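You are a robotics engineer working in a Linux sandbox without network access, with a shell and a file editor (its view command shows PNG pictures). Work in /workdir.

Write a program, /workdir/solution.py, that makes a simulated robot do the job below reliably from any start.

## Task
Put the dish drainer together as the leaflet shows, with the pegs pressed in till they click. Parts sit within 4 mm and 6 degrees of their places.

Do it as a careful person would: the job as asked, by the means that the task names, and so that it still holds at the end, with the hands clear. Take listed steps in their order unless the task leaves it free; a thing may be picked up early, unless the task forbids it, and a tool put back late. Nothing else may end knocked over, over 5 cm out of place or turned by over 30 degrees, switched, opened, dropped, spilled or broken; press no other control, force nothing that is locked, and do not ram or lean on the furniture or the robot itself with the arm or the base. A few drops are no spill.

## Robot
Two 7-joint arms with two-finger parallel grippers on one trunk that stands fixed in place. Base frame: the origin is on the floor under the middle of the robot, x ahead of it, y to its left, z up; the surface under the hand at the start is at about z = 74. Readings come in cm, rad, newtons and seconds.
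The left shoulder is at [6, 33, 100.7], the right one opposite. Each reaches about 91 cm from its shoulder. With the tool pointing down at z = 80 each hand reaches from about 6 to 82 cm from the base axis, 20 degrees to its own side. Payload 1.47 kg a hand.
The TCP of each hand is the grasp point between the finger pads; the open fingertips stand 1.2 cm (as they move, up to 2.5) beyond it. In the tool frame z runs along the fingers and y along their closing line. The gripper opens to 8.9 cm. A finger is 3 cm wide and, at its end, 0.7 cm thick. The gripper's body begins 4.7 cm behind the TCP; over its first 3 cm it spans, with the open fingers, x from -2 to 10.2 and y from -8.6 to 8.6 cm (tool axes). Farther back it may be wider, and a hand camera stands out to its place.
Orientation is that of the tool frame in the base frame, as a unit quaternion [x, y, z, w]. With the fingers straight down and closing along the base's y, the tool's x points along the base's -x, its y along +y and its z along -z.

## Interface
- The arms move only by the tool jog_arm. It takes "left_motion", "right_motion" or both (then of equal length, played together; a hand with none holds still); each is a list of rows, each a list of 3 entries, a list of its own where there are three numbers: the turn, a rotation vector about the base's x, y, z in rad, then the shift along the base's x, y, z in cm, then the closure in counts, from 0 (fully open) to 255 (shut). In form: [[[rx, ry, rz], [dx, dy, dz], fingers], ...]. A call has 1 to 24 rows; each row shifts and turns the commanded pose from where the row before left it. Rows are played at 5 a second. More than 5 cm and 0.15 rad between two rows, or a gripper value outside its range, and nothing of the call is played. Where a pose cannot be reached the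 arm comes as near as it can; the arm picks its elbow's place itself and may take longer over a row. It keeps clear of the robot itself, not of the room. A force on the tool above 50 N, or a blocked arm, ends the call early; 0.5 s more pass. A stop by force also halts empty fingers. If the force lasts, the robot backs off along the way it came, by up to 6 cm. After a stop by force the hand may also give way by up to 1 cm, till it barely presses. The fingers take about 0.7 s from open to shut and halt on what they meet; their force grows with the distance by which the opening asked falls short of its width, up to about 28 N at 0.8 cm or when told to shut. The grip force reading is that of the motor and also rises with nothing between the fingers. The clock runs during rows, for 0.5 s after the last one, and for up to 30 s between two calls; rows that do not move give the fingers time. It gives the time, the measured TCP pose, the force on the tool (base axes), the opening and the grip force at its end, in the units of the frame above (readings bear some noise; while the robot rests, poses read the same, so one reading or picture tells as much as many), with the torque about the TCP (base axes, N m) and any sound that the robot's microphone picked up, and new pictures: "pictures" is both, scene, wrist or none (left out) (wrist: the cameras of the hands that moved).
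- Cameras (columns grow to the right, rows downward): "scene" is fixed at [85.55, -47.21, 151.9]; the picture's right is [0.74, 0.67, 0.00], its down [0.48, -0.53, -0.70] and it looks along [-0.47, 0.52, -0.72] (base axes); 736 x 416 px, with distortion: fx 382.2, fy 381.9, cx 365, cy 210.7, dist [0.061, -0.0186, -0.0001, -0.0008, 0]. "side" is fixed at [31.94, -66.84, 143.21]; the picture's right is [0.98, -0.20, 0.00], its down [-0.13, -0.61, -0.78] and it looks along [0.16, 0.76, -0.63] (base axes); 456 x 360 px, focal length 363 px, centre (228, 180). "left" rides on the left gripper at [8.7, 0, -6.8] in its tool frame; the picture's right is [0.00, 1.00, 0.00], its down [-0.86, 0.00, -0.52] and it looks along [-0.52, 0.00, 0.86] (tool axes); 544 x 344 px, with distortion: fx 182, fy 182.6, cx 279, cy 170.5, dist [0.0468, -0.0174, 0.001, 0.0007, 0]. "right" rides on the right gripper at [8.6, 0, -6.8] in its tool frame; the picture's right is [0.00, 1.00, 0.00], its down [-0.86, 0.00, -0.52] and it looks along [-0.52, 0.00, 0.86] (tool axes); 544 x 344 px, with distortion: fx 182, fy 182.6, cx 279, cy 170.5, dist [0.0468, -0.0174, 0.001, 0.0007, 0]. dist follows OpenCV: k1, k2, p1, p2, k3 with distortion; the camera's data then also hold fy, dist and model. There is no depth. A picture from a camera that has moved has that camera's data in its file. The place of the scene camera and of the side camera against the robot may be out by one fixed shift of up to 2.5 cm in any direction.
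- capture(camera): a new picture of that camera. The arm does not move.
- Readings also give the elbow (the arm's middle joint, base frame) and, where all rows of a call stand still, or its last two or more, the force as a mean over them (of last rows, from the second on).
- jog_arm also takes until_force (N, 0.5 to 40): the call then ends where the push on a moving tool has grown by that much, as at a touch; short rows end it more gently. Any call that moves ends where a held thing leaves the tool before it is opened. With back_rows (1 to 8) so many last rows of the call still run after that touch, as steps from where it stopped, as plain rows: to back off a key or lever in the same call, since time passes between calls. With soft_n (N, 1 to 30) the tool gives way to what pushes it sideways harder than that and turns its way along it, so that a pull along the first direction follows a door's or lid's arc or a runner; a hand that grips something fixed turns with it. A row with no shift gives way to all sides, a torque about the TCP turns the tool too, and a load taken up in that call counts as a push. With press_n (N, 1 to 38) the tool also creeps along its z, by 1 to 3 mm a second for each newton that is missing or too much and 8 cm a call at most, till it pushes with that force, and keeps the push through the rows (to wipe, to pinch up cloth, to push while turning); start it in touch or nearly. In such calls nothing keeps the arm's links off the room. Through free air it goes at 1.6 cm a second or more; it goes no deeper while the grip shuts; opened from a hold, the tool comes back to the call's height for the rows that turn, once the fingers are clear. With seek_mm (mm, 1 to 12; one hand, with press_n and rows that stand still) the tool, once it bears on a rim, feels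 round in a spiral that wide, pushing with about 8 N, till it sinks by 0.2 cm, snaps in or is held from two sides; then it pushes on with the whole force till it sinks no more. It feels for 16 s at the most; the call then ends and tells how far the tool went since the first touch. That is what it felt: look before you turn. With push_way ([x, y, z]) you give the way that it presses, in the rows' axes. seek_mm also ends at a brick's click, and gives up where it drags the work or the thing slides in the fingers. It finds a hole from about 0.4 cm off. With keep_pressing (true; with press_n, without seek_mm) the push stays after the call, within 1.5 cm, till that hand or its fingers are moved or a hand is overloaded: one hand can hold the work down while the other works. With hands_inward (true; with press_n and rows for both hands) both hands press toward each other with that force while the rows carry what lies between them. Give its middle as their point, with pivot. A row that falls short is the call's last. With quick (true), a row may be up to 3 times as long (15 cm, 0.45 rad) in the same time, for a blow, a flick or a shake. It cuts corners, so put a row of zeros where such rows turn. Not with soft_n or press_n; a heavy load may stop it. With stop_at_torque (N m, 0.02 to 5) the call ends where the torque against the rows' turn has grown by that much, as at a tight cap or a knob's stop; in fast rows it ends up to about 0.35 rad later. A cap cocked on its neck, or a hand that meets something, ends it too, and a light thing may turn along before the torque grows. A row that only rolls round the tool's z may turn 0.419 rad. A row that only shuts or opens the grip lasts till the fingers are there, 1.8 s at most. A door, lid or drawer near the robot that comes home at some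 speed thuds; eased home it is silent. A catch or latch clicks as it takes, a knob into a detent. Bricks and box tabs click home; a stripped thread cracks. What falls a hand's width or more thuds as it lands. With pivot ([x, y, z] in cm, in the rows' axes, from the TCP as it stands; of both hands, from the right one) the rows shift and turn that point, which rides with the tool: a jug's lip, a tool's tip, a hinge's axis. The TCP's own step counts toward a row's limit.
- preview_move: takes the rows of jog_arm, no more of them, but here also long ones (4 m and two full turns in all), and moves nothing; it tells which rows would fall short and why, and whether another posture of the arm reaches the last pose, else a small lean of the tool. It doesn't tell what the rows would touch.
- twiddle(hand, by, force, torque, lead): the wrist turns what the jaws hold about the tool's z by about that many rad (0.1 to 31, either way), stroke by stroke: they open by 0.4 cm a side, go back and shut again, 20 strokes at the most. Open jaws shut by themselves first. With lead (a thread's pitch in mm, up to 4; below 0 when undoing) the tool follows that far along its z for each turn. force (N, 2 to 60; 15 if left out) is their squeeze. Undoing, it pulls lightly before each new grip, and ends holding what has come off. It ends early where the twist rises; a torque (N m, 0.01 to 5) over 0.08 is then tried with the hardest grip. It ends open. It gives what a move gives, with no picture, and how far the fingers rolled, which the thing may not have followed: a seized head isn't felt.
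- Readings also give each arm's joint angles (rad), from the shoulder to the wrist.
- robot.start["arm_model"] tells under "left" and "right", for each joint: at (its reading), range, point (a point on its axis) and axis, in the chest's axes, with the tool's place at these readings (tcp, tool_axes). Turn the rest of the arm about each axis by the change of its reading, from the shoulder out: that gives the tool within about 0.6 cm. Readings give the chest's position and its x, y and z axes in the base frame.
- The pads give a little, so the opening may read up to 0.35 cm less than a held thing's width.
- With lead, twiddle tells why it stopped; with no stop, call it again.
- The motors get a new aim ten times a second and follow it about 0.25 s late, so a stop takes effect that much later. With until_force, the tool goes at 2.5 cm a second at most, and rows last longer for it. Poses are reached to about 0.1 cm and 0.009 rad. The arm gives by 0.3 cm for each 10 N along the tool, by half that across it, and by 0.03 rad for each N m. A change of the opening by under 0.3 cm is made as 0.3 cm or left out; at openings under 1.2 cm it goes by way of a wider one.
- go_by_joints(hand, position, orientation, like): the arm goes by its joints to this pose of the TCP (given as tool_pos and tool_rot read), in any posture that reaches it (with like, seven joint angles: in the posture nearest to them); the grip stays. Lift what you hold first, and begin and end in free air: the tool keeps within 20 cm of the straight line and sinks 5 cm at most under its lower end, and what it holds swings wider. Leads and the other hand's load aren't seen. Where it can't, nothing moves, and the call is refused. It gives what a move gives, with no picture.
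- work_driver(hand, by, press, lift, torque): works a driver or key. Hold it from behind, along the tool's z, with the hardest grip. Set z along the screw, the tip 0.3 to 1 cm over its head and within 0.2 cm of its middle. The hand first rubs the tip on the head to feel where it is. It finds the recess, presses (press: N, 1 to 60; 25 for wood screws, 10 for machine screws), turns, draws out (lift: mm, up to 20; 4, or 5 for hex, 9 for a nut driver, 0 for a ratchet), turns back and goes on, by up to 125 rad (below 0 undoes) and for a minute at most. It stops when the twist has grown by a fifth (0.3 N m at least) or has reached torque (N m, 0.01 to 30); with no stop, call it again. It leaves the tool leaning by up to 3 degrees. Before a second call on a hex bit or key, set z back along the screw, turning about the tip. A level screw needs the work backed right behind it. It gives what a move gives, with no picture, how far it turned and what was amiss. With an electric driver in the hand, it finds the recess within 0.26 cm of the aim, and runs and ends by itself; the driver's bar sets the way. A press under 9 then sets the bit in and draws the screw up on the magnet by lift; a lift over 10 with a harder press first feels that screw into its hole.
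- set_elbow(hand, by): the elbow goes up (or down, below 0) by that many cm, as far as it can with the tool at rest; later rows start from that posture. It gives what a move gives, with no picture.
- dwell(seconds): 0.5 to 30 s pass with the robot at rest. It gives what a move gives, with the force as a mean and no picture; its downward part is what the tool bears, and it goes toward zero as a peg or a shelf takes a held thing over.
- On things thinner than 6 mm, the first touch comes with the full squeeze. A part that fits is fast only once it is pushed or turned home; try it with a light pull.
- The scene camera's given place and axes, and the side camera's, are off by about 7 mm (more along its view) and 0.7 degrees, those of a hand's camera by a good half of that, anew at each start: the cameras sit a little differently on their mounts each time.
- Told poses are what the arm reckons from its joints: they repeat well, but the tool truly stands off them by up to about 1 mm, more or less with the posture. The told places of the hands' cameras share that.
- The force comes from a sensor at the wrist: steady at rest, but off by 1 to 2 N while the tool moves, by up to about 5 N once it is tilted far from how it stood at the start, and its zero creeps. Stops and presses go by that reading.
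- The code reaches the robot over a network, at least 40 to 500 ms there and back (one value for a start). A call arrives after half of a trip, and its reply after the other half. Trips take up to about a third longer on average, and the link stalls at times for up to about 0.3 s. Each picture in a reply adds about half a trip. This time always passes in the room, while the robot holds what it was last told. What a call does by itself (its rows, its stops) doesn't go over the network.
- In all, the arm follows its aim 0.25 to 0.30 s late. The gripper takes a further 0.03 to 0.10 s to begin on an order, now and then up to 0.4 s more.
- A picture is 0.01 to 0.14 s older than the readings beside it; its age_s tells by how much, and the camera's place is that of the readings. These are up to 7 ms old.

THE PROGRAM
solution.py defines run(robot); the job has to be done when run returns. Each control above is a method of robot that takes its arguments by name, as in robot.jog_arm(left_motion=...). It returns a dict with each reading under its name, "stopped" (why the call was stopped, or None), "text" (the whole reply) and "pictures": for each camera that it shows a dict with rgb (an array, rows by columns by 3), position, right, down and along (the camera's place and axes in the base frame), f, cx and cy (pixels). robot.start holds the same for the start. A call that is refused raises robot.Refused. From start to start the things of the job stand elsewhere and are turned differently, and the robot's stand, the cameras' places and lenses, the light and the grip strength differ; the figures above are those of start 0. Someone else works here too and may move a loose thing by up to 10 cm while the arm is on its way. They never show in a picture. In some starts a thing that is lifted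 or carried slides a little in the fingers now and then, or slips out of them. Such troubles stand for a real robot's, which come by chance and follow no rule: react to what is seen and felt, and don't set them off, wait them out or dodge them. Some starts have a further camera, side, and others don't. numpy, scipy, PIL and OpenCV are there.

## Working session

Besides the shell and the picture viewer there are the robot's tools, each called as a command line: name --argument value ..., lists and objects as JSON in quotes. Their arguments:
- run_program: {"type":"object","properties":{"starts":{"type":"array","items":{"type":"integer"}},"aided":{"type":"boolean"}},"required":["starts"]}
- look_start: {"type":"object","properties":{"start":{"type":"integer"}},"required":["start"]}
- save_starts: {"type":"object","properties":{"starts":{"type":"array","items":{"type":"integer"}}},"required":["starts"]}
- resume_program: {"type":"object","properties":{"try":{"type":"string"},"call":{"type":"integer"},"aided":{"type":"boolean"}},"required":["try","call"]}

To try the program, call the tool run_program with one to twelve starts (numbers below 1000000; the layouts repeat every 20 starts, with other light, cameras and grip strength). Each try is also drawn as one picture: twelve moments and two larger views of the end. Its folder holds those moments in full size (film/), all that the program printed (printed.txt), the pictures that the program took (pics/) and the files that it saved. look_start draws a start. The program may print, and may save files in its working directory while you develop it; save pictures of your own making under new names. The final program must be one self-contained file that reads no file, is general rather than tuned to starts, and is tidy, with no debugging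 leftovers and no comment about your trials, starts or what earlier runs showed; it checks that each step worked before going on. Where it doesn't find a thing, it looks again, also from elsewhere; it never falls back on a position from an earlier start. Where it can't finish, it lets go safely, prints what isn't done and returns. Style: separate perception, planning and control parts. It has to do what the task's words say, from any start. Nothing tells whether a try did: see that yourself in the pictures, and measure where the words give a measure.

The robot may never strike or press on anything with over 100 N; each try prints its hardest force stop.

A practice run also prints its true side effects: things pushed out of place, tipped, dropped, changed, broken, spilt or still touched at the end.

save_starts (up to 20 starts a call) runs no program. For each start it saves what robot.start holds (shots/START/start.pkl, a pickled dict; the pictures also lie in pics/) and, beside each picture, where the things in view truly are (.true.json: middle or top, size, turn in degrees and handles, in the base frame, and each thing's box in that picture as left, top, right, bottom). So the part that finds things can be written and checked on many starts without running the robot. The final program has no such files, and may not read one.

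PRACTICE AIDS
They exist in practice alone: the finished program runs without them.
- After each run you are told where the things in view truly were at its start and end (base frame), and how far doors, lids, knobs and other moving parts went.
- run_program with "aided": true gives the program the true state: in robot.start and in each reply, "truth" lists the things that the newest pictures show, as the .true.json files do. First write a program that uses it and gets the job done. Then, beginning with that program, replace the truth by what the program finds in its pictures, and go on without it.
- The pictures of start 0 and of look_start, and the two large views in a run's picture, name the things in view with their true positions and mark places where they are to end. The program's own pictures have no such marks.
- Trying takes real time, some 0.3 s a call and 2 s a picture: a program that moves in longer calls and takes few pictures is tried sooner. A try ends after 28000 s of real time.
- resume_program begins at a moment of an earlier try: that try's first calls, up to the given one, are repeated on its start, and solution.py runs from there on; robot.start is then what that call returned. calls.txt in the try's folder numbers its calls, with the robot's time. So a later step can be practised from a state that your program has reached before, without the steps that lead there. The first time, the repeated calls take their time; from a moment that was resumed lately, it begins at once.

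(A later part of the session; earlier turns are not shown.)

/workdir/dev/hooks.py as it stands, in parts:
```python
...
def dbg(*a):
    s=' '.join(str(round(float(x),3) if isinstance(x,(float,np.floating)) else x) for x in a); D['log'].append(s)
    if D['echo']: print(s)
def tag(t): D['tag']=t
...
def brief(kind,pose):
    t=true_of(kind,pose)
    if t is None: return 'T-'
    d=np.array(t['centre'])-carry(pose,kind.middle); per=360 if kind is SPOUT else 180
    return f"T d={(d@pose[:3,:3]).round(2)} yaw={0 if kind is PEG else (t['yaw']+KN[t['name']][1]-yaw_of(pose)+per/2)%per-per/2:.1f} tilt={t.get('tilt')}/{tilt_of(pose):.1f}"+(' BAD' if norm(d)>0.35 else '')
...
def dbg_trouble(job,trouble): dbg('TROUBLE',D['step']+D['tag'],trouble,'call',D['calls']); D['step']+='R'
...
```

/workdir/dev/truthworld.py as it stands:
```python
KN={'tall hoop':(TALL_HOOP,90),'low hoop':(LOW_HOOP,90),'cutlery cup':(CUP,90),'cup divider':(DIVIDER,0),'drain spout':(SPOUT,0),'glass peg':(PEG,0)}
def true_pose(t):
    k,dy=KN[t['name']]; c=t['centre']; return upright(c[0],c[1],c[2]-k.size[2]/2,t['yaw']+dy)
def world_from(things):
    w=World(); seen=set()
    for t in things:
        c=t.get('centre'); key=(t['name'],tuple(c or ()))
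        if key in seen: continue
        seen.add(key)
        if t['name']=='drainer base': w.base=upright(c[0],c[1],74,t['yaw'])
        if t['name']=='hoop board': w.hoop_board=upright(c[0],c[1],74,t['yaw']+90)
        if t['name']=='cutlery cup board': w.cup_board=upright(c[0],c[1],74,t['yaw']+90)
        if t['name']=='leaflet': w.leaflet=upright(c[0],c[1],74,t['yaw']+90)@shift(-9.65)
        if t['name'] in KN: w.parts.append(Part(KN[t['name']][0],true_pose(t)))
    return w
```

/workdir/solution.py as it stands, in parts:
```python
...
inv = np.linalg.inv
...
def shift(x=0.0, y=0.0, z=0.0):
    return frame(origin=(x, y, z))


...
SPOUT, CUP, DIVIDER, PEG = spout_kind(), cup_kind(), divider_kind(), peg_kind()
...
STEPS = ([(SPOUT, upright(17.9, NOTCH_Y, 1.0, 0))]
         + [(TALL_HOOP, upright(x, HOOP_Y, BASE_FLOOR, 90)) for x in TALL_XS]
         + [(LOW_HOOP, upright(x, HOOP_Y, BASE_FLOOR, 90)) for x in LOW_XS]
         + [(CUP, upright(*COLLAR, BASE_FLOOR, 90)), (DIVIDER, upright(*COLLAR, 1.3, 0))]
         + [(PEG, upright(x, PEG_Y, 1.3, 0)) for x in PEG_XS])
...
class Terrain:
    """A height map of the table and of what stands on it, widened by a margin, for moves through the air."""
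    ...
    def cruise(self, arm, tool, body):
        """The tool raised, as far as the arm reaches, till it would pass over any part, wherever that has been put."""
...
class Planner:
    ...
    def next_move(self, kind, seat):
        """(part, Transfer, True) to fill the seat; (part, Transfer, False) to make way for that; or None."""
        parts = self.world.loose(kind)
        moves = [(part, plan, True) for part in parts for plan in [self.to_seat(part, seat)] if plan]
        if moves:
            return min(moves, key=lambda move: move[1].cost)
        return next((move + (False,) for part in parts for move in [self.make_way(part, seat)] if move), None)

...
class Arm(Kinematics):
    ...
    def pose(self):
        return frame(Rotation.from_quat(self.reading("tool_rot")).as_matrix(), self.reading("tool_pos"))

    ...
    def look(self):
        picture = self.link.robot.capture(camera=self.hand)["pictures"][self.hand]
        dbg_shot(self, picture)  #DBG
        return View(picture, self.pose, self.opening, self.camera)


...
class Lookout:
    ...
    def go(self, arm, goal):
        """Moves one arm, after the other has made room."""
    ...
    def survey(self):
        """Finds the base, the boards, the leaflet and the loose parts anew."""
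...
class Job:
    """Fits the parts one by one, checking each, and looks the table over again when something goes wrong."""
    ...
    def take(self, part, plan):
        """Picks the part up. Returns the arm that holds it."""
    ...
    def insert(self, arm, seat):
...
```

run_program --starts '[1,2,4,5,8,9]' --aided true

```text
start 1: the program ran to its end; ended at 851 s after 517 calls; force stops 0; side effects: none; picture: runs/010_start1/film.png
truly, at the start (base frame, cm): drainer base middle [60.3, 1.8, 75.6], turned -15.0 degrees; tall hoop middle [72.0, 42.1, 79.8], turned -90.0 degrees; tall hoop middle [72.0, 27.1, 79.8], turned -90.0 degrees; tall hoop middle [56.8, 34.6, 79.8], turned -90.0 degrees; tall hoop middle [56.8, 27.1, 79.8], turned -90.0 degrees; low hoop middle [72.0, 34.6, 78.1], turned -90.0 degrees; low hoop middle [56.8, 42.1, 78.1], turned -90.0 degrees; cutlery cup middle [44.9, -23.6, 79.4], turned 158.0 degrees; cup divider middle [51.4, -40.0, 80.5], turned -92.0 degrees; drain spout middle [60.5, -44.4, 76.0], turned -148.0 degrees; glass peg middle [72.9, -27.2, 80.8], turned 88.0 degrees; glass peg middle [72.6, -33.7, 80.8], turned 88.0 degrees; glass peg middle [72.4, -40.2, 80.8], turned 88.0 degrees; cutlery cup board middle [61.6, -34.8, 75.7], turned -92.0 degrees
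truly, at the end (base frame, cm): drainer base middle [60.3, 1.8, 75.6], turned -15.0 degrees; tall hoop middle [58.5, 5.4, 79.8], turned 165.0 degrees; tall hoop middle [55.2, 6.3, 79.8], turned 165.0 degrees; tall hoop middle [51.7, 7.3, 79.8], turned -15.0 degrees; tall hoop middle [51.4, 5.0, 75.2], turned -121.0 degrees; low hoop middle [65.4, 3.5, 78.1], turned -15.0 degrees; low hoop middle [61.9, 4.5, 78.1], turned -15.0 degrees; cutlery cup middle [72.1, 3.0, 79.6], turned -15.0 degrees; cup divider middle [72.0, 3.0, 80.9], turned -15.0 degrees; drain spout middle [76.1, -8.1, 75.9], turned -15.0 degrees; glass peg middle [47.3, -2.3, 81.0], turned 75.0 degrees; glass peg middle [55.5, -4.5, 81.0], turned 74.0 degrees; glass peg middle [63.7, -6.7, 81.0], turned 74.0 degrees
Fitting the spout: it can't be brought to its place.

start 2: the program ran to its end; ended at 1388 s after 711 calls; force stops 0; side effects: none; picture: runs/010_start2/film.png
truly, at the start (base frame, cm): drainer base middle [46.2, -8.8, 75.6], turned -104.0 degrees; tall hoop middle [58.0, 35.3, 79.8], turned -87.0 degrees; tall hoop middle [58.7, 20.3, 79.8], turned -87.0 degrees; tall hoop middle [43.2, 27.1, 79.8], turned -87.0 degrees; tall hoop middle [43.6, 19.6, 79.8], turned -87.0 degrees; low hoop middle [58.4, 27.8, 78.1], turned -87.0 degrees; low hoop middle [42.8, 34.5, 78.1], turned -87.0 degrees; cutlery cup middle [32.3, -42.2, 79.6], turned 100.0 degrees; cup divider middle [35.1, -49.5, 80.5], turned -88.0 degrees; drain spout middle [49.6, -32.8, 76.0], turned -67.0 degrees; glass peg middle [55.5, -35.1, 80.8], turned 92.0 degrees; glass peg middle [55.8, -41.6, 80.8], turned 92.0 degrees; glass peg middle [56.1, -48.1, 80.8], turned 92.0 degrees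; hoop board middle [50.8, 27.4, 75.6], turned -87.0 degrees; cutlery cup board middle [44.8, -43.6, 75.7], turned -88.0 degrees; leaflet middle [77.2, -16.6, 87.3], turned -97.0 degrees
truly, at the end (base frame, cm): drainer base middle [46.1, -8.9, 75.6], turned -104.0 degrees; tall hoop middle [49.7, -7.0, 79.8], turned -104.0 degrees; tall hoop middle [50.6, -3.5, 79.8], turned -104.0 degrees; tall hoop middle [51.5, 0.0, 79.8], turned -104.0 degrees; tall hoop middle [52.4, 3.5, 79.8], turned -104.0 degrees; low hoop middle [48.0, -13.9, 78.1], turned -104.0 degrees; low hoop middle [48.8, -10.5, 78.1], turned -104.0 degrees; cutlery cup middle [47.5, -20.7, 79.6], turned 76.0 degrees; cup divider middle [47.4, -20.6, 80.9], turned 76.0 degrees; drain spout middle [36.4, -24.9, 75.9], turned -104.0 degrees; glass peg middle [41.8, 4.2, 81.0], turned 46.0 degrees; glass peg middle [39.7, -4.1, 81.0], turned 46.0 degrees; glass peg middle [37.6, -12.2, 81.0], turned 45.0 degrees; cutlery cup board middle [44.9, -43.6, 75.7], turned -88.0 degrees
Fitting the cup: it doesn't go into its place.

start 4: the program ran to its end; ended at 813 s after 491 calls; force stops 0; side effects: none; picture: runs/010_start4/film.png
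truly, at the start (base frame, cm): drainer base middle [48.6, 4.2, 75.6], turned -88.0 degrees; tall hoop middle [54.1, 45.4, 79.8], turned -93.0 degrees; tall hoop middle [53.2, 30.5, 79.8], turned -93.0 degrees; tall hoop middle [38.5, 38.8, 79.8], turned -93.0 degrees; tall hoop middle [38.0, 31.3, 79.8], turned -93.0 degrees; low hoop middle [53.6, 37.9, 78.1], turned -93.0 degrees; low hoop middle [38.9, 46.3, 78.1], turned -93.0 degrees; cutlery cup middle [37.4, -21.8, 79.6], turned -49.0 degrees; cup divider middle [36.9, -34.0, 80.5], turned -90.0 degrees; drain spout middle [41.5, -36.7, 76.0], turned -6.0 degrees; glass peg middle [57.8, -20.3, 80.8], turned 90.0 degrees; glass peg middle [57.8, -26.8, 80.8], turned 90.0 degrees; glass peg middle [57.9, -33.3, 80.8], turned 90.0 degrees; cutlery cup board middle [46.9, -28.4, 75.7], turned -90.0 degrees; hoop board middle [46.1, 38.4, 75.6], turned -93.0 degrees; leaflet middle [74.7, 4.6, 87.3], turned -89.0 degrees
truly, at the end (base frame, cm): drainer base middle [48.6, 4.1, 75.6], turned -87.0 degrees; tall hoop middle [51.4, 6.9, 79.8], turned -87.0 degrees; tall hoop middle [51.3, 10.5, 79.8], turned -87.0 degrees; tall hoop middle [51.1, 14.3, 79.8], turned -87.0 degrees; tall hoop middle [51.0, 17.7, 79.8], turned -87.0 degrees; low hoop middle [51.8, -0.3, 78.1], turned -87.0 degrees; low hoop middle [51.6, 3.3, 78.1], turned -87.0 degrees; cutlery cup middle [53.2, -6.9, 79.6], turned -87.0 degrees; cup divider middle [53.2, -6.8, 80.9], turned -87.0 degrees; drain spout middle [43.9, -14.1, 75.9], turned -87.0 degrees; glass peg middle [40.7, 15.3, 81.0], turned 63.0 degrees; glass peg middle [41.0, 6.8, 81.0], turned 63.0 degrees; glass peg middle [41.4, -1.7, 81.0], turned 34.0 degrees; hoop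 board middle [46.1, 38.4, 75.6], turned -93.0 degrees; pepperoni pizza slice middle [51.5, -60.0, 76.0], turned -87.0 degrees

start 5: the program ran to its end; ended at 1792 s after 1023 calls; force stops 0; side effects: none; picture: runs/010_start5/film.png
truly, at the start (base frame, cm): drainer base middle [38.5, 0.8, 75.6], turned -91.0 degrees; tall hoop middle [51.5, 40.2, 79.8], turned -85.0 degrees; tall hoop middle [52.7, 25.3, 79.8], turned -85.0 degrees; tall hoop middle [37.0, 31.5, 79.8], turned -85.0 degrees; tall hoop middle [37.6, 24.1, 79.8], turned -85.0 degrees; low hoop middle [52.1, 32.8, 78.1], turned -85.0 degrees; low hoop middle [36.3, 39.0, 78.1], turned -85.0 degrees; cutlery cup middle [52.0, -51.2, 79.5], turned -58.0 degrees; cup divider middle [30.0, -45.4, 80.5], turned -86.0 degrees; drain spout middle [29.6, -34.0, 76.0], turned 11.0 degrees; glass peg middle [49.9, -30.3, 80.8], turned 94.0 degrees; glass peg middle [50.4, -36.8, 80.8], turned 94.0 degrees; glass peg middle [50.9, -43.3, 80.8], turned 94.0 degrees; leaflet middle [67.7, -9.0, 87.3], turned -92.0 degrees; hoop board middle [44.5, 32.1, 75.6], turned -85.0 degrees; cutlery cup board middle [39.6, -39.1, 75.7], turned -86.0 degrees
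truly, at the end (base frame, cm): drainer base middle [38.5, 0.8, 75.6], turned -91.0 degrees; tall hoop middle [41.5, 3.2, 79.8], turned -91.0 degrees; tall hoop middle [41.6, 7.2, 79.8], turned -91.0 degrees; tall hoop middle [41.7, 10.6, 79.8], turned -91.0 degrees; tall hoop middle [41.7, 14.2, 79.8], turned -91.0 degrees; low hoop middle [50.3, 20.4, 75.0], turned 95.0 degrees; low hoop middle [41.5, -0.2, 78.1], turned -91.0 degrees; cutlery cup middle [52.0, -51.2, 79.5], turned -58.0 degrees; cup divider middle [30.0, -45.4, 80.5], turned -86.0 degrees; drain spout middle [32.6, -17.0, 75.9], turned -91.0 degrees; glass peg middle [49.9, -30.3, 80.8], turned 94.0 degrees; glass peg middle [50.4, -36.8, 80.8], turned 94.0 degrees; glass peg middle [50.9, -43.3, 80.8], turned 94.0 degrees; cutlery cup board middle [39.5, -39.1, 75.7], turned -86.0 degrees; pepperoni pizza slice middle [46.5, -70.0, 76.0], turned -87.0 degrees; hoop board middle [44.5, 32.1, 75.6], turned -85.0 degrees
Fitting the low hoop: the low hoop slipped out of the fingers.
Fitting the low hoop: it wasn't found.
Fitting the low hoop: it wasn't found.
Fitting the low hoop: it wasn't found.
Fitting the low hoop: it wasn't found.
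Fitting the low hoop: it wasn't found.
Not fitted: low hoop, cup, divider, peg, peg, peg

start 8: the program ran to its end; ended at 2945 s after 1717 calls; force stops 0; side effects: none; picture: runs/010_start8/film.png
truly, at the start (base frame, cm): drainer base middle [50.8, 12.5, 75.6], turned -87.0 degrees; tall hoop middle [57.2, 54.1, 79.8], turned -80.0 degrees; tall hoop middle [59.8, 39.3, 79.8], turned -80.0 degrees; tall hoop middle [43.5, 44.0, 79.8], turned -80.0 degrees; tall hoop middle [44.9, 36.6, 79.8], turned -80.0 degrees; low hoop middle [58.5, 46.7, 78.1], turned -80.0 degrees; low hoop middle [42.2, 51.4, 78.1], turned -80.0 degrees; cutlery cup middle [49.1, -9.4, 79.4], turned -24.0 degrees; cup divider middle [41.5, -29.0, 80.5], turned -90.0 degrees; drain spout middle [53.4, -32.3, 76.0], turned -127.0 degrees; glass peg middle [62.5, -15.5, 80.8], turned 90.0 degrees; glass peg middle [62.5, -22.0, 80.8], turned 90.0 degrees; glass peg middle [62.5, -28.5, 80.8], turned 90.0 degrees; cutlery cup board middle [51.5, -23.5, 75.7], turned -90.0 degrees; hoop board middle [51.0, 45.4, 75.6], turned -80.0 degrees
truly, at the end (base frame, cm): drainer base middle [50.0, 12.5, 75.6], turned -86.0 degrees; tall hoop middle [53.1, 23.2, 78.5], turned -86.0 degrees; tall hoop middle [52.2, 26.5, 79.8], turned -86.0 degrees; tall hoop middle [43.1, 49.1, 77.6], turned 126.0 degrees; tall hoop middle [50.8, 19.0, 76.1], turned -15.0 degrees; low hoop middle [58.5, 46.8, 78.1], turned -80.0 degrees; low hoop middle [42.2, 51.4, 78.1], turned -80.0 degrees; cutlery cup middle [49.5, -22.6, 79.6], turned -90.0 degrees; cup divider middle [41.5, -29.0, 80.5], turned -90.0 degrees; drain spout middle [45.8, -5.7, 75.9], turned -86.0 degrees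; glass peg middle [62.5, -15.5, 80.8], turned 90.0 degrees; glass peg middle [62.5, -22.0, 80.8], turned 90.0 degrees; glass peg middle [62.5, -28.5, 80.8], turned 90.0 degrees; hoop board middle [51.0, 45.4, 75.6], turned -80.0 degrees
Fitting the tall hoop: the tall hoop slipped out of the fingers.
Fitting the tall hoop: the tall hoop slipped out of the fingers.
Fitting the tall hoop: the tall hoop slipped out of the fingers.
Fitting the tall hoop: the tall hoop doesn't go into its holder.
Fitting the tall hoop: it wasn't found.
Fitting the tall hoop: it wasn't found.
Fitting the tall hoop: it wasn't found.
Fitting the tall hoop: it wasn't found.
Fitting the tall hoop: it wasn't found.
Fitting the tall hoop: it wasn't found.
Not fitted: tall hoop, tall hoop, low hoop, low hoop, cup, divider, peg, peg, peg

start 9: the program ran to its end; ended at 1017 s after 530 calls; force stops 0; side effects: none; picture: runs/010_start9/film.png
truly, at the start (base frame, cm): drainer base middle [41.0, -10.2, 75.6], turned -161.0 degrees; tall hoop middle [49.1, 38.8, 79.8], turned -90.0 degrees; tall hoop middle [49.1, 23.8, 79.8], turned -90.0 degrees; tall hoop middle [33.9, 31.2, 79.8], turned -90.0 degrees; tall hoop middle [33.9, 23.7, 79.8], turned -90.0 degrees; low hoop middle [49.1, 31.3, 78.1], turned -90.0 degrees; low hoop middle [33.9, 38.7, 78.1], turned -90.0 degrees; cutlery cup middle [41.4, -43.2, 79.6], turned -117.0 degrees; cup divider middle [31.5, -44.0, 80.5], turned -90.0 degrees; drain spout middle [58.7, -36.9, 75.5], turned 87.0 degrees; glass peg middle [52.5, -30.5, 80.8], turned 90.0 degrees; glass peg middle [52.5, -37.0, 80.8], turned 90.0 degrees; glass peg middle [52.5, -43.5, 80.8], turned 90.0 degrees; cutlery cup board middle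 [41.5, -38.5, 75.7], turned -90.0 degrees; hoop board middle [41.5, 31.3, 75.6], turned -90.0 degrees; leaflet middle [71.6, -8.4, 87.3], turned -88.0 degrees
truly, at the end (base frame, cm): drainer base middle [41.0, -10.3, 75.6], turned -161.0 degrees; tall hoop middle [44.5, -12.3, 79.8], turned -161.0 degrees; tall hoop middle [47.9, -11.1, 79.8], turned -161.0 degrees; tall hoop middle [51.3, -9.9, 79.8], turned -161.0 degrees; tall hoop middle [55.0, -8.7, 79.8], turned -161.0 degrees; low hoop middle [37.7, -14.6, 78.1], turned -161.0 degrees; low hoop middle [41.1, -13.5, 78.1], turned -161.0 degrees; cutlery cup middle [31.8, -17.8, 79.6], turned 18.0 degrees; cup divider middle [31.8, -17.8, 80.9], turned 19.0 degrees; drain spout middle [22.3, -10.9, 75.9], turned -161.0 degrees; glass peg middle [49.5, 0.5, 81.0], turned 48.0 degrees; glass peg middle [41.4, -2.2, 81.0], turned 47.0 degrees; glass peg middle [33.4, -5.0, 81.0], turned 49.0 degrees; cutlery cup board middle [41.5, -38.5, 75.7], turned -90.0 degrees; hoop board middle [41.5, 31.3, 75.6], turned -90.0 degrees; pepperoni pizza slice middle [46.5, -70.0, 76.0], turned -87.0 degrees
```

```bash
cd /workdir; for s in 1 2 4 5 8 9; do echo "#### $s"; grep -E "STOP|TROUBLE|MOVED|UNCONF|short|Traceback" runs/010_start$s/log.txt | grep -v "wasn't found" | cut -c1-270; done; echo; awk '/== 1tal/{f=1} /== 2tal/{f=0} f' runs/010_start1/log.txt | cut -c1-280
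```

```text
#### 1
TROUBLE board it can't be brought to its place call 79
  STOP 381 near stopped in row 2 (right hand): it sank and bears again, or is held from two sides; the commanded pose is now the measured one 1.8 5.6 [24.01, 51.98, 108.09] [72.28, 2.78, 83.41]
#### 2
  STOP 123 near stopped in row 2 (right hand): it sank and bears again, or is held from two sides; the commanded pose is now the measured one 8.89 3.39 [23.89, 52.06, 108.03] [36.21, -25.36, 79.22]
  STOP 162 near stopped in row 2 (right hand): it sank and bears again, or is held from two sides; the commanded pose is now the measured one 8.89 3.39 [23.89, 52.06, 108.03] [36.41, -24.82, 77.79]
  STOP 377 near stopped in row 2 (right hand): it sank and bears again, or is held from two sides; the commanded pose is now the measured one 1.79 5.62 [24.08, 51.89, 108.02] [46.67, -20.54, 84.93]
  STOP 425 near stopped in row 2 (right hand): it sank and bears again, or is held from two sides; the commanded pose is now the measured one 1.79 5.62 [24.07, 51.9, 108.02] [46.38, -20.56, 84.67]
TROUBLE 7cup_stuck it doesn't go into its place call 477
  STOP 577 near stopped in row 2 (right hand): it sank and bears again, or is held from two sides; the commanded pose is now the measured one 1.79 5.62 [24.05, 52.12, 107.91] [47.54, -20.79, 83.2]
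#### 4
  STOP 147 near stopped in row 2 (right hand): it sank and bears again, or is held from two sides; the commanded pose is now the measured one 8.87 3.41 [23.94, 51.88, 108.19] [43.74, -14.2, 78.01]
  STOP 358 near stopped in row 2 (right hand): it sank and bears again, or is held from two sides; the commanded pose is now the measured one 1.8 5.61 [24.25, 52.15, 107.98] [53.28, -7.11, 83.37]
#### 5
  STOP 269 hover stopped in row 7 (left hand): the held thing left the tool; the commanded pose is now the measured one 0.0 4.6 [46.74, 18.34, 94.77] [24.06, -52.0, 108.03]
TROUBLE 6low_hover the low hoop slipped out of the fingers call 269
#### 8
  STOP 140 near stopped in row 2 (right hand): it sank and bears again, or is held from two sides; the commanded pose is now the measured one 8.88 3.4 [24.02, 52.01, 107.99] [46.04, -5.85, 77.6]
  STOP 161 hover stopped in row 4 (left hand): the held thing left the tool; the commanded pose is now the measured one 0.0 4.59 [51.6, 18.06, 97.67] [24.0, -52.03, 108.03]
TROUBLE 1tal_hover the tall hoop slipped out of the fingers call 161
  STOP 308 hover stopped in row 5 (left hand): the held thing left the tool; the commanded pose is now the measured one 0.0 4.59 [44.53, 39.38, 97.8] [23.94, -51.99, 108.03]
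TROUBLE 1tal_hover the tall hoop slipped out of the fingers call 308
  STOP 443 lift stopped in row 5 (left hand): the held thing left the tool; the commanded pose is now the measured one 0.0 4.59 [59.86, 39.14, 88.52] [23.93, -52.02, 107.93]
TROUBLE 1tal_lift the tall hoop slipped out of the fingers call 443
TROUBLE 2tal_stuck the tall hoop doesn't go into its holder call 849
UNCONFIRMED
#### 9
  STOP 158 near stopped in row 2 (right hand): it sank and bears again, or is held from two sides; the commanded pose is now the measured one 8.87 3.4 [24.13, 51.88, 108.21] [22.03, -11.17, 77.8]
  STOP 408 near stopped in row 2 (right hand): it sank and bears again, or is held from two sides; the commanded pose is now the measured one 1.8 5.6 [23.98, 51.9, 107.92] [31.73, -17.74, 83.25]

== 1tal_ left cost 0.0 lean 20 w 0.6 t 310.3 call 167
 part pre 26 29 [-0.03 -0.04  0.  ] T d=[ 0.07  0.08 -0.  ] yaw=-0.0 tilt=0/0.2
   latest 28 31
 part at 53 57 [-0.01 -0.    0.  ] T d=[ 0.08  0.08 -0.01] yaw=0.0 tilt=0/0.2
   latest 28 30
 grip 0.55 26.1 [-0.1 -0.2  0. ]
 held lift 0.55 prior T d=[ 0.04  0.08 -0.  ] yaw=-0.2 tilt=0/0.2 | 29/31 [ 0.01 -0.05 -0.02] [-0. -0.] | 29/34 [ 0.08 -0.12 -0.  ] [-0.9 -0.1] -> T d=[0.03 0.13 0.01] yaw=-0.1 tilt=0/0.2
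 base hover 104 106 [-0.01  0.03 -0.04] 0.31 [0.   0.01 0.01 0.03] T d=[-0.01 -0.05] yaw=0.0
 held hover 0.55 prior T d=[-0.02  0.05  0.02] yaw=0.5 tilt=0/0.0 | 27/27 [ 0.02  0.01 -0.  ] [ 0.2 -0.2] | 28/28 [ 0.12 -0.04 -0.02] [-0.5 -1.3] -> T d=[-0.04  0.05  0.03] yaw=0.5 tilt=0/0.3
 base near 170 175 [ 0.01  0.02 -0.03] -0.02 [0.   0.01 0.01 0.02] T d=[-0.02 -0.06] yaw=0.1
 held near 0.55 prior T d=[-0.02  0.08 -0.01] yaw=-0.2 tilt=0/0.2 | 15/26 [0.02 0.02 0.  ] [ 0.3 -0.3] | 24/37 [ 0.87 -0.15  0.1 ] [-1.6 -8.5] -> T d=[-0.91  0.18  0.02] yaw=2.7 tilt=0/8.8 BAD
 in [0 0] [-0.05 -0.    0.82] call 189
 in push [-0.12 -0.06  0.71] call 190
 in [0.14 0.  ] [-0.   -0.09  0.7 ] call 198
 in push [-0.04 -0.25  0.61] call 199
 in [0.   0.14] [0.15 0.08 0.59] call 202
 in push [ 0.16 -0.04  0.52] call 203
 in [-0.14  0.  ] [-0.03  0.08  0.46] call 212
 in push [-0.03  0.02  0.31] call 213
 in [ 0.   -0.14] [-0.14 -0.1   0.31] call 216
 in push [-0.18 -0.18  0.21] call 217
 basein 57 60 [-0.01 -0.02 -0.01] 0.0 T d=[-0.02 -0.04] yaw=0.1
 out out 17 27 [ 0.04 -0.1  -0.  ] T d=[-2.37 -3.9  -4.53] yaw=3.8 tilt=90/0.7 BAD
```

```bash
cd /workdir; for s in 5 8; do echo "#### $s"; grep -E "^==| held|STOP.*left the| grip" runs/010_start$s/log.txt | sed -E 's/\| .*->/->/; s/ +/ /g; s/; the comm.*one//' | cut -c1-170; done; grep -E "^(15[6-9]|16[0-2]|30[3-9]|44[0-4]) " runs/010_start8/calls.txt | tr '\n' ';'
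```

```text
#### 5
== 0spo_ right cost 1.2 lean 10 w 3.4 t 142.0 call 83
 grip 3.41 27.3 [0.3 0.2 0.5]
 held lift 3.41 prior T d=[ 0.06 -0.02 0.03] yaw=-0.1 tilt=0/0.1 -> T d=[0.08 0.09 0.01] yaw=-0.2 tilt=0/0.6
 held hover 3.41 prior T d=[ 0.07 0.14 -0. ] yaw=0.0 tilt=1/0.1 -> T d=[ 0.1 0.09 -0.04] yaw=-0.0 tilt=1/0.1
 held near 3.41 prior T d=[ 0.08 0.05 -0.07] yaw=0.5 tilt=1/0.1 -> T d=[ 0.01 0.05 -0.07] yaw=0.6 tilt=1/0.1
== 1tal_ left cost 0.0 lean 20 w 0.6 t 209.4 call 125
 grip 0.56 26.9 [-0.2 0. -0.2]
 held lift 0.56 prior T d=[ 0.07 -0.01 0.06] yaw=0.5 tilt=0/0.1 -> T d=[0.03 0. 0.08] yaw=0.5 tilt=0/0.4
 held hover 0.56 prior T d=[0.01 0.21 0.18] yaw=0.3 tilt=3/0.3 -> T d=[-0.12 0.05 0.19] yaw=0.7 tilt=3/2.4
 held near 0.56 prior T d=[-0.18 0.11 0.24] yaw=0.1 tilt=2/0.2 -> T d=[-0.23 0.05 0.25] yaw=0.2 tilt=2/1.1
== 2tal_ left cost 0.0 lean 20 w 0.6 t 253.6 call 153
 grip 0.56 26.3 [-0.1 0.2 -0.2]
 held lift 0.56 prior T d=[ 0.09 0.04 -0.03] yaw=-0.5 tilt=0/0.2 -> T d=[ 0.06 0.05 -0.02] yaw=-0.4 tilt=0/0.3
 held hover 0.56 prior T d=[-0.04 0.04 0.01] yaw=-0.3 tilt=0/0.2 -> T d=[-0.07 0.01 0.02] yaw=-0.3 tilt=0/0.3
 held near 0.56 prior T d=[-0.03 -0.1 0.5 ] yaw=0.2 tilt=1/0.5 BAD -> T d=[-0.01 -0.04 0.5 ] yaw=0.3 tilt=1/0.5 BAD
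== 3tal_ left cost 0.0 lean 20 w 0.6 t 293.1 call 183
 grip 0.56 27.0 [-0.2 0.3 0. ]
 held lift 0.56 prior T d=[-0.08 -0.06 0. ] yaw=0.3 tilt=0/0.2 -> T d=[-0.06 -0.01 0. ] yaw=0.3 tilt=0/0.2
 held hover 0.56 prior T d=[-0.09 0.08 -0.02] yaw=0.2 tilt=0/0.2 -> T d=[-0.09 0.09 -0.02] yaw=0.3 tilt=0/0.4
 held near 0.56 prior T d=[-0.05 0.05 0.06] yaw=-0.0 tilt=0/0.4 -> T d=[-0.07 0.04 0.06] yaw=-0.0 tilt=0/0.4
== 4tal_ left cost 0.0 lean 20 w 0.6 t 327.0 call 207
 grip 0.56 26.8 [-0.2 0. -0.1]
 held lift 0.56 prior T d=[ 0.03 -0.02 0.07] yaw=0.5 tilt=1/0.1 -> T d=[0.05 0.04 0.07] yaw=0.4 tilt=1/0.5
 held hover 0.56 prior T d=[ 0.01 -0.06 0.1 ] yaw=0.2 tilt=0/0.0 -> T d=[ 0.02 -0.05 0.09] yaw=0.3 tilt=0/0.2
 held near 0.56 prior T d=[-0.01 0.03 0.07] yaw=-0.0 tilt=0/0.4 -> T d=[-0. 0.04 0.07] yaw=0.1 tilt=0/0.4
== 5low_ left cost 0.0 lean 20 w 0.6 t 366.0 call 234
 grip 0.56 26.6 [-0.1 -0.1 -0.1]
 held lift 0.56 prior T d=[0.08 0.02 0.05] yaw=0.0 tilt=0/0.1 -> T d=[0.1 0.02 0.04] yaw=-0.0 tilt=0/0.3
 held hover 0.56 prior T d=[-0.04 0.01 0.04] yaw=0.2 tilt=0/0.2 -> T d=[-0.03 0.02 0.04] yaw=0.3 tilt=0/0.2
 held near 0.56 prior T d=[ 0.04 0.02 -0.01] yaw=-0.1 tilt=0/0.3 -> T d=[ 0.04 -0.01 -0.02] yaw=-0.2 tilt=0/0.3
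== 6low_ left cost 0.0 lean 20 w 0.6 t 404.4 call 258
 grip 0.56 26.6 [-0.3 -0.2 -0.1]
 held lift 0.56 prior T d=[ 0.08 -0.06 -0.07] yaw=0.2 tilt=0/0.1 -> T d=[ 0.08 -0.04 -0.06] yaw=0.2 tilt=0/0.2
 STOP 269 hover stopped in row 7 (left hand): the held thing left the tool 0.0 4.6 [46.74, 18.34, 94.77] [24.06, -52.0, 108.03]
#### 8
== 0cup_ right cost 0.0 lean 0 w 5.6 t 131.9 call 78
 grip 5.59 28.1 [-0.2 0.4 -1.1]
 held lift 5.59 prior T d=[-0. -0.01 0.04] yaw=0.5 tilt=7/7.0 -> T d=[0.05 0.01 0.07] yaw=0.6 tilt=7/7.4
== 0spo_ right cost 0.2 lean 0 w 3.4 t 189.7 call 110
 grip 3.4 27.7 [ 0.4 0.3 -0.3]
 held lift 3.4 prior T d=[ 0. 0.02 -0.02] yaw=0.3 tilt=0/0.4 -> T d=[-0.05 -0.01 0.02] yaw=0.2 tilt=0/0.7
 held hover 3.4 prior T d=[-0.04 -0.1 0.04] yaw=-0.2 tilt=1/0.1 -> T d=[-0.05 -0.07 0.07] yaw=-0.2 tilt=1/0.8
 held near 3.4 prior T d=[-0.04 -0.03 0.11] yaw=0.3 tilt=2/0.0 -> T d=[-0.09 -0.1 0.11] yaw=0.2 tilt=2/0.3
 STOP 140 near stopped in row 2 (right hand): it sank and bears again, or is held from two sides 8.88 3.4 [24.02, 52.01, 107.99] [46.04, -5.85, 77.6]
== 1tal_ left cost 0.0 lean 20 w 0.6 t 249.1 call 144
 grip 0.57 26.5 [-0.4 1.1 0.1]
 held lift 0.57 prior T d=[ 0.03 -0.07 -0. ] yaw=0.1 tilt=0/0.1 -> T d=[ 0.03 -0.06 -0. ] yaw=0.2 tilt=0/0.2
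 held hover 0.57 prior T d=[ 0.04 -0.06 0. ] yaw=0.5 tilt=1/0.5 -> T d=[ 0.02 -0.09 0. ] yaw=0.5 tilt=1/0.7
 STOP 161 hover stopped in row 4 (left hand): the held thing left the tool 0.0 4.59 [51.6, 18.06, 97.67] [24.0, -52.03, 108.03]
== 1tal_ left cost 0.0 lean 20 w 0.6 t 503.4 call 293
 grip 0.57 26.4 [0.1 1.3 0.2]
 held lift 0.57 prior T d=[0.01 0.04 0.03] yaw=-0.0 tilt=0/0.1 -> T d=[-0.01 0.04 0.03] yaw=0.0 tilt=0/0.1
 STOP 308 hover stopped in row 5 (left hand): the held thing left the tool 0.0 4.59 [44.53, 39.38, 97.8] [23.94, -51.99, 108.03]
== 1tal_ left cost 0.0 lean 20 w 0.6 t 744.4 call 434
 grip 0.57 26.4 [0.1 0.9 0.6]
 STOP 443 lift stopped in row 5 (left hand): the held thing left the tool 0.0 4.59 [59.86, 39.14, 88.52] [23.93, -52.02, 107.93]
== 1tal_ left cost 0.0 lean 20 w 0.6 t 992.9 call 574
 grip 0.57 26.3 [0.7 0. 0.4]
 held lift 0.57 prior T d=[-0.08 -0.03 0.03] yaw=-0.3 tilt=4/3.5 -> T d=[-0.02 0.02 0.01] yaw=-0.2 tilt=4/4.0
 held hover 0.57 prior T d=[-0.12 0. 0.04] yaw=-0.4 tilt=0/0.2 -> T d=[-0.13 -0.01 0.04] yaw=-0.2 tilt=0/0.4
 held near 0.57 prior T d=[-0.07 -0.48 0.52] yaw=-0.5 tilt=3/0.4 BAD -> T d=[-0.14 -0.56 0.53] yaw=-0.2 tilt=3/0.7 BAD
 held hover 0.57 prior T d=[-0.19 -0.46 0.46] yaw=0.3 tilt=2/0.1 BAD -> T d=[-0.11 -0.07 0.19] yaw=0.8 tilt=2/4.0
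 held near 0.57 prior T d=[-0.12 -0.07 0.27] yaw=0.3 tilt=2/0.0 -> T d=[-0.14 -0.08 0.28] yaw=0.4 tilt=2/0.2
== 2tal_ left cost 0.0 lean 20 w 0.6 t 1120.8 call 650
 grip 0.57 26.9 [0.2 1.2 0.8]
 held lift 0.59 prior T d=[-0.08 0.12 -1.33] yaw=0.3 tilt=4/0.3 BAD -> T d=[-0.19 0.29 -1.13] yaw=-0.5 tilt=4/3.0 BAD
 held hover 0.59 prior T d=[-0.2 0.37 -1.23] yaw=-0.5 tilt=3/0.4 BAD -> T d=[-0.18 0.33 -1.26] yaw=-0.4 tilt=3/0.6 BAD
 held near 0.59 prior T d=[-0.2 0.33 -1.16] yaw=-0.2 tilt=3/0.2 BAD -> T d=[-0.18 0.31 -1.19] yaw=-0.4 tilt=3/0.6 BAD
 held hover 0.59 prior T d=[-0.21 0.2 -1.07] yaw=-0.1 tilt=3/0.3 BAD -> T d=[-0.11 0.25 -1.09] yaw=-0.4 tilt=3/1.0 BAD
 held near 0.59 prior T d=[-0.16 0.26 -1.12] yaw=-0.1 tilt=3/0.3 BAD -> T d=[-0.15 0.26 -1.13] yaw=-0.3 tilt=3/0.6 BAD
 held stuck 0.59 prior T d=[-0.54 0.26 -0.89] yaw=0.8 tilt=3/0.1 BAD -> T d=[-0.16 0.27 -0.67] yaw=-0.2 tilt=3/3.0 BAD
 held hover 0.59 prior T d=[ 0.01 1.24 -0.6 ] yaw=-0.6 tilt=13/0.1 BAD -> T d=[ 0.4 -0.83 -0.68] yaw=-1.4 tilt=13/22.7 BAD
 held near 0.59 prior T d=[ 0.42 -0.84 -0.62] yaw=-0.3 tilt=11/0.3 BAD -> T d=[ 0.42 -0.81 -0.63] yaw=-0.3 tilt=11/0.1 BAD
 held hover 0.59 prior T d=[ 0.05 -0.78 -0.57] yaw=0.1 tilt=9/0.4 BAD -> T d=[ 0.06 -0.76 -0.57] yaw=0.3 tilt=9/0.5 BAD
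 held near 0.59 prior T d=[ 0.04 -0.73 -0.48] yaw=0.6 tilt=9/0.3 BAD -> T d=[ 0.04 -0.8 -0.47] yaw=0.5 tilt=9/0.4 BAD
156 267.9 s jog_arm;157 268.0 s capture;158 270.8 s jog_arm;159 274.0 s jog_arm;160 274.2 s capture;161 275.9 s jog_arm;162 278.5 s jog_arm;303 517.2 s jog_arm;304 518.0 s jog_arm;305 519.3 s jog_arm;306 521.0 s jog_arm;307 521.1 s capture;308 522.6 s jog_arm;309 524.9 s jog_arm;440 754.4 s capture;441 755.4 s jog_arm;442 756.6 s jog_arm;443 758.3 s jog_arm;444 762.1 s jog_arm;
```

```bash
cd /workdir; awk '/== [0-9]*cup/{f=1} f' runs/008_start5/printed.txt | grep -E "^==| held" | sed -E 's/\| .*//; s/ +/ /g' | cut -c1-120; cat > build.sh <<'E'
#!/bin/bash
cd /workdir
if [ "$1" = final ]; then cat src/*.py | grep -v '#DBG' > solution.py; else cat src/*.py dev/truthworld.py $1 dev/hooks.py > solution.py; fi
python3 -c "import solution" && wc -l solution.py
E
cat > dev/exp1.py <<'E'

def run(robot):
    job=Job(robot); lo=job.lookout; w=job.world; lo.survey()
    for kind,seat in [STEPS[9],STEPS[10],STEPS[7],STEPS[8],STEPS[11]]:
        try:
            part,plan,direct=job.planner.next_move(kind,seat)
            arm=job.take(part,plan); home=Terrain(w).cruise(arm,arm.pose,arm.body)
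            for k in range(5):
                lo.go(arm,shift(0,-8,0)@home); lo.go(arm,shift(0,12,6)@home); tag(f'ride{k}'); arm.look()
                dbg(' ride',k,round(arm.opening,2),brief(kind,arm.pose@arm.held))
            job.insert(arm,inv(w.base)@plan.target)
        except Trouble as t:
            dbg_trouble(job,t)
            if kind is CUP: break
E
./build.sh dev/exp1.py
```

```text
== 5cup_ right cost 0.0 lean 0 t 369.9 call 253
 held lift 5.6 prior T d=[-0.01 -0.01 0.07] yaw=0.2 tilt=10/9.8 
 held hover 5.6 prior T d=[ 0.02 0.04 -0.68] yaw=0.1 tilt=0/0.3 
 held near 5.6 prior T d=[0.12 0.09 0.03] yaw=0.3 tilt=1/0.4 
== 6div_ right cost 0.6 lean 0 t 428.6 call 294
 held lift 0.29 prior T d=[0.05 0.04 0.04] yaw=0.1 tilt=0/0.2 
 held hover 0.29 prior T d=[ 0.05 -0.02 -0.02] yaw=0.1 tilt=1/0.5 
 held near 0.29 prior T d=[-0.02 0.08 -0.05] yaw=0.4 tilt=0/0.6 
== 7peg_ right cost 0.0 lean 0 t 474.4 call 322
 held lift 1.23 prior T d=[-0.02 0. -0.02] yaw=0.0 tilt=1/0.2 
 held hover 1.23 prior T d=[ 0.03 0.02 -0.06] yaw=0.0 tilt=1/0.2 
 held near 1.23 prior T d=[-0.07 -0.02 -0.01] yaw=0.0 tilt=1/0.4 
== 8peg_ right cost 0.0 lean 0 t 512.1 call 349
 held lift 1.23 prior T d=[-0.04 0.06 -0.05] yaw=0.0 tilt=1/0.1 
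 held hover 1.23 prior T d=[-0.01 0.05 -0.05] yaw=0.0 tilt=1/0.2 
 held near 1.23 prior T d=[-0.07 0.03 -0.04] yaw=0.0 tilt=1/0.1 
== 9peg_ right cost 0.0 lean 0 t 550.0 call 377
 held lift 1.23 prior T d=[ 0.04 0.03 -0.07] yaw=0.0 tilt=1/0.2 
 held hover 1.23 prior T d=[-0.05 -0.01 -0.04] yaw=0.0 tilt=1/0.2 
 held near 1.23 prior T d=[-0.07 0. 0.02] yaw=0.0 tilt=1/0.0 
1918 solution.py
```

run_program --starts '[8,5]' --aided true

```text
start 8: the program ran to its end; ended at 424 s after 275 calls; force stops 0; side effects: none; picture: runs/011_start8/film.png
truly, at the start (base frame, cm): drainer base middle [50.8, 12.5, 75.6], turned -87.0 degrees; tall hoop middle [57.2, 54.1, 79.8], turned -80.0 degrees; tall hoop middle [59.8, 39.3, 79.8], turned -80.0 degrees; tall hoop middle [43.5, 44.0, 79.8], turned -80.0 degrees; tall hoop middle [44.9, 36.6, 79.8], turned -80.0 degrees; low hoop middle [58.5, 46.7, 78.1], turned -80.0 degrees; low hoop middle [42.2, 51.4, 78.1], turned -80.0 degrees; cutlery cup middle [49.1, -9.4, 79.4], turned -24.0 degrees; cup divider middle [41.5, -29.0, 80.5], turned -90.0 degrees; drain spout middle [53.4, -32.3, 76.0], turned -127.0 degrees; glass peg middle [62.5, -15.5, 80.8], turned 90.0 degrees; glass peg middle [62.5, -22.0, 80.8], turned 90.0 degrees; glass peg middle [62.5, -28.5, 80.8], turned 90.0 degrees; cutlery cup board middle [51.5, -23.5, 75.7], turned -90.0 degrees; hoop board middle [51.0, 45.4, 75.6], turned -80.0 degrees
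truly, at the end (base frame, cm): drainer base middle [50.8, 12.5, 75.6], turned -87.0 degrees; tall hoop middle [57.2, 54.1, 79.8], turned -80.0 degrees; tall hoop middle [59.8, 39.3, 79.8], turned -80.0 degrees; tall hoop middle [43.5, 44.0, 79.8], turned -80.0 degrees; tall hoop middle [44.9, 36.6, 79.8], turned -80.0 degrees; low hoop middle [58.5, 46.7, 78.1], turned -80.0 degrees; low hoop middle [42.2, 51.4, 78.1], turned -80.0 degrees; cutlery cup middle [55.5, 1.5, 79.6], turned -87.0 degrees; cup divider middle [35.4, -13.6, 74.8], turned 168.0 degrees; drain spout middle [53.4, -32.3, 76.0], turned -127.0 degrees; glass peg middle [42.9, 23.7, 81.0], turned 123.0 degrees; glass peg middle [43.2, 15.2, 81.0], turned 63.0 degrees; glass peg middle [43.6, 6.8, 81.0], turned 52.0 degrees; cutlery cup board middle [51.5, -23.5, 75.7], turned -90.0 degrees; leaflet middle [83.0, 18.7, 87.3], turned -100.0 degrees; hoop board middle [51.0, 45.4, 75.6], turned -80.0 degrees

start 5: the program ran to its end; ended at 488 s after 320 calls; force stops 0; side effects: none; picture: runs/011_start5/film.png
truly, at the start (base frame, cm): drainer base middle [38.5, 0.8, 75.6], turned -91.0 degrees; tall hoop middle [51.5, 40.2, 79.8], turned -85.0 degrees; tall hoop middle [52.7, 25.3, 79.8], turned -85.0 degrees; tall hoop middle [37.0, 31.5, 79.8], turned -85.0 degrees; tall hoop middle [37.6, 24.1, 79.8], turned -85.0 degrees; low hoop middle [52.1, 32.8, 78.1], turned -85.0 degrees; low hoop middle [36.3, 39.0, 78.1], turned -85.0 degrees; cutlery cup middle [52.0, -51.2, 79.5], turned -58.0 degrees; cup divider middle [30.0, -45.4, 80.5], turned -86.0 degrees; drain spout middle [29.6, -34.0, 76.0], turned 11.0 degrees; glass peg middle [49.9, -30.3, 80.8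], turned 94.0 degrees; glass peg middle [50.4, -36.8, 80.8], turned 94.0 degrees; glass peg middle [50.9, -43.3, 80.8], turned 94.0 degrees; leaflet middle [67.7, -9.0, 87.3], turned -92.0 degrees; hoop board middle [44.5, 32.1, 75.6], turned -85.0 degrees; cutlery cup board middle [39.6, -39.1, 75.7], turned -86.0 degrees
truly, at the end (base frame, cm): drainer base middle [38.5, 0.8, 75.6], turned -91.0 degrees; tall hoop middle [51.5, 40.2, 79.8], turned -85.0 degrees; tall hoop middle [52.7, 25.3, 79.8], turned -85.0 degrees; tall hoop middle [37.0, 31.5, 79.8], turned -85.0 degrees; tall hoop middle [37.6, 24.1, 79.8], turned -85.0 degrees; low hoop middle [52.1, 32.8, 78.1], turned -85.0 degrees; low hoop middle [36.3, 39.0, 78.1], turned -85.0 degrees; cutlery cup middle [42.3, -10.5, 79.6], turned -91.0 degrees; cup divider middle [42.3, -10.4, 80.9], turned 89.0 degrees; drain spout middle [29.6, -34.0, 76.0], turned 11.0 degrees; glass peg middle [31.3, 12.4, 81.0], turned 59.0 degrees; glass peg middle [31.2, 3.9, 81.0], turned 72.0 degrees; glass peg middle [31.0, -4.5, 81.0], turned 69.0 degrees; leaflet middle [67.7, -9.0, 87.3], turned -92.0 degrees; cutlery cup board middle [39.6, -39.1, 75.7], turned -85.0 degrees; hoop board middle [44.5, 32.1, 75.6], turned -85.0 degrees
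```

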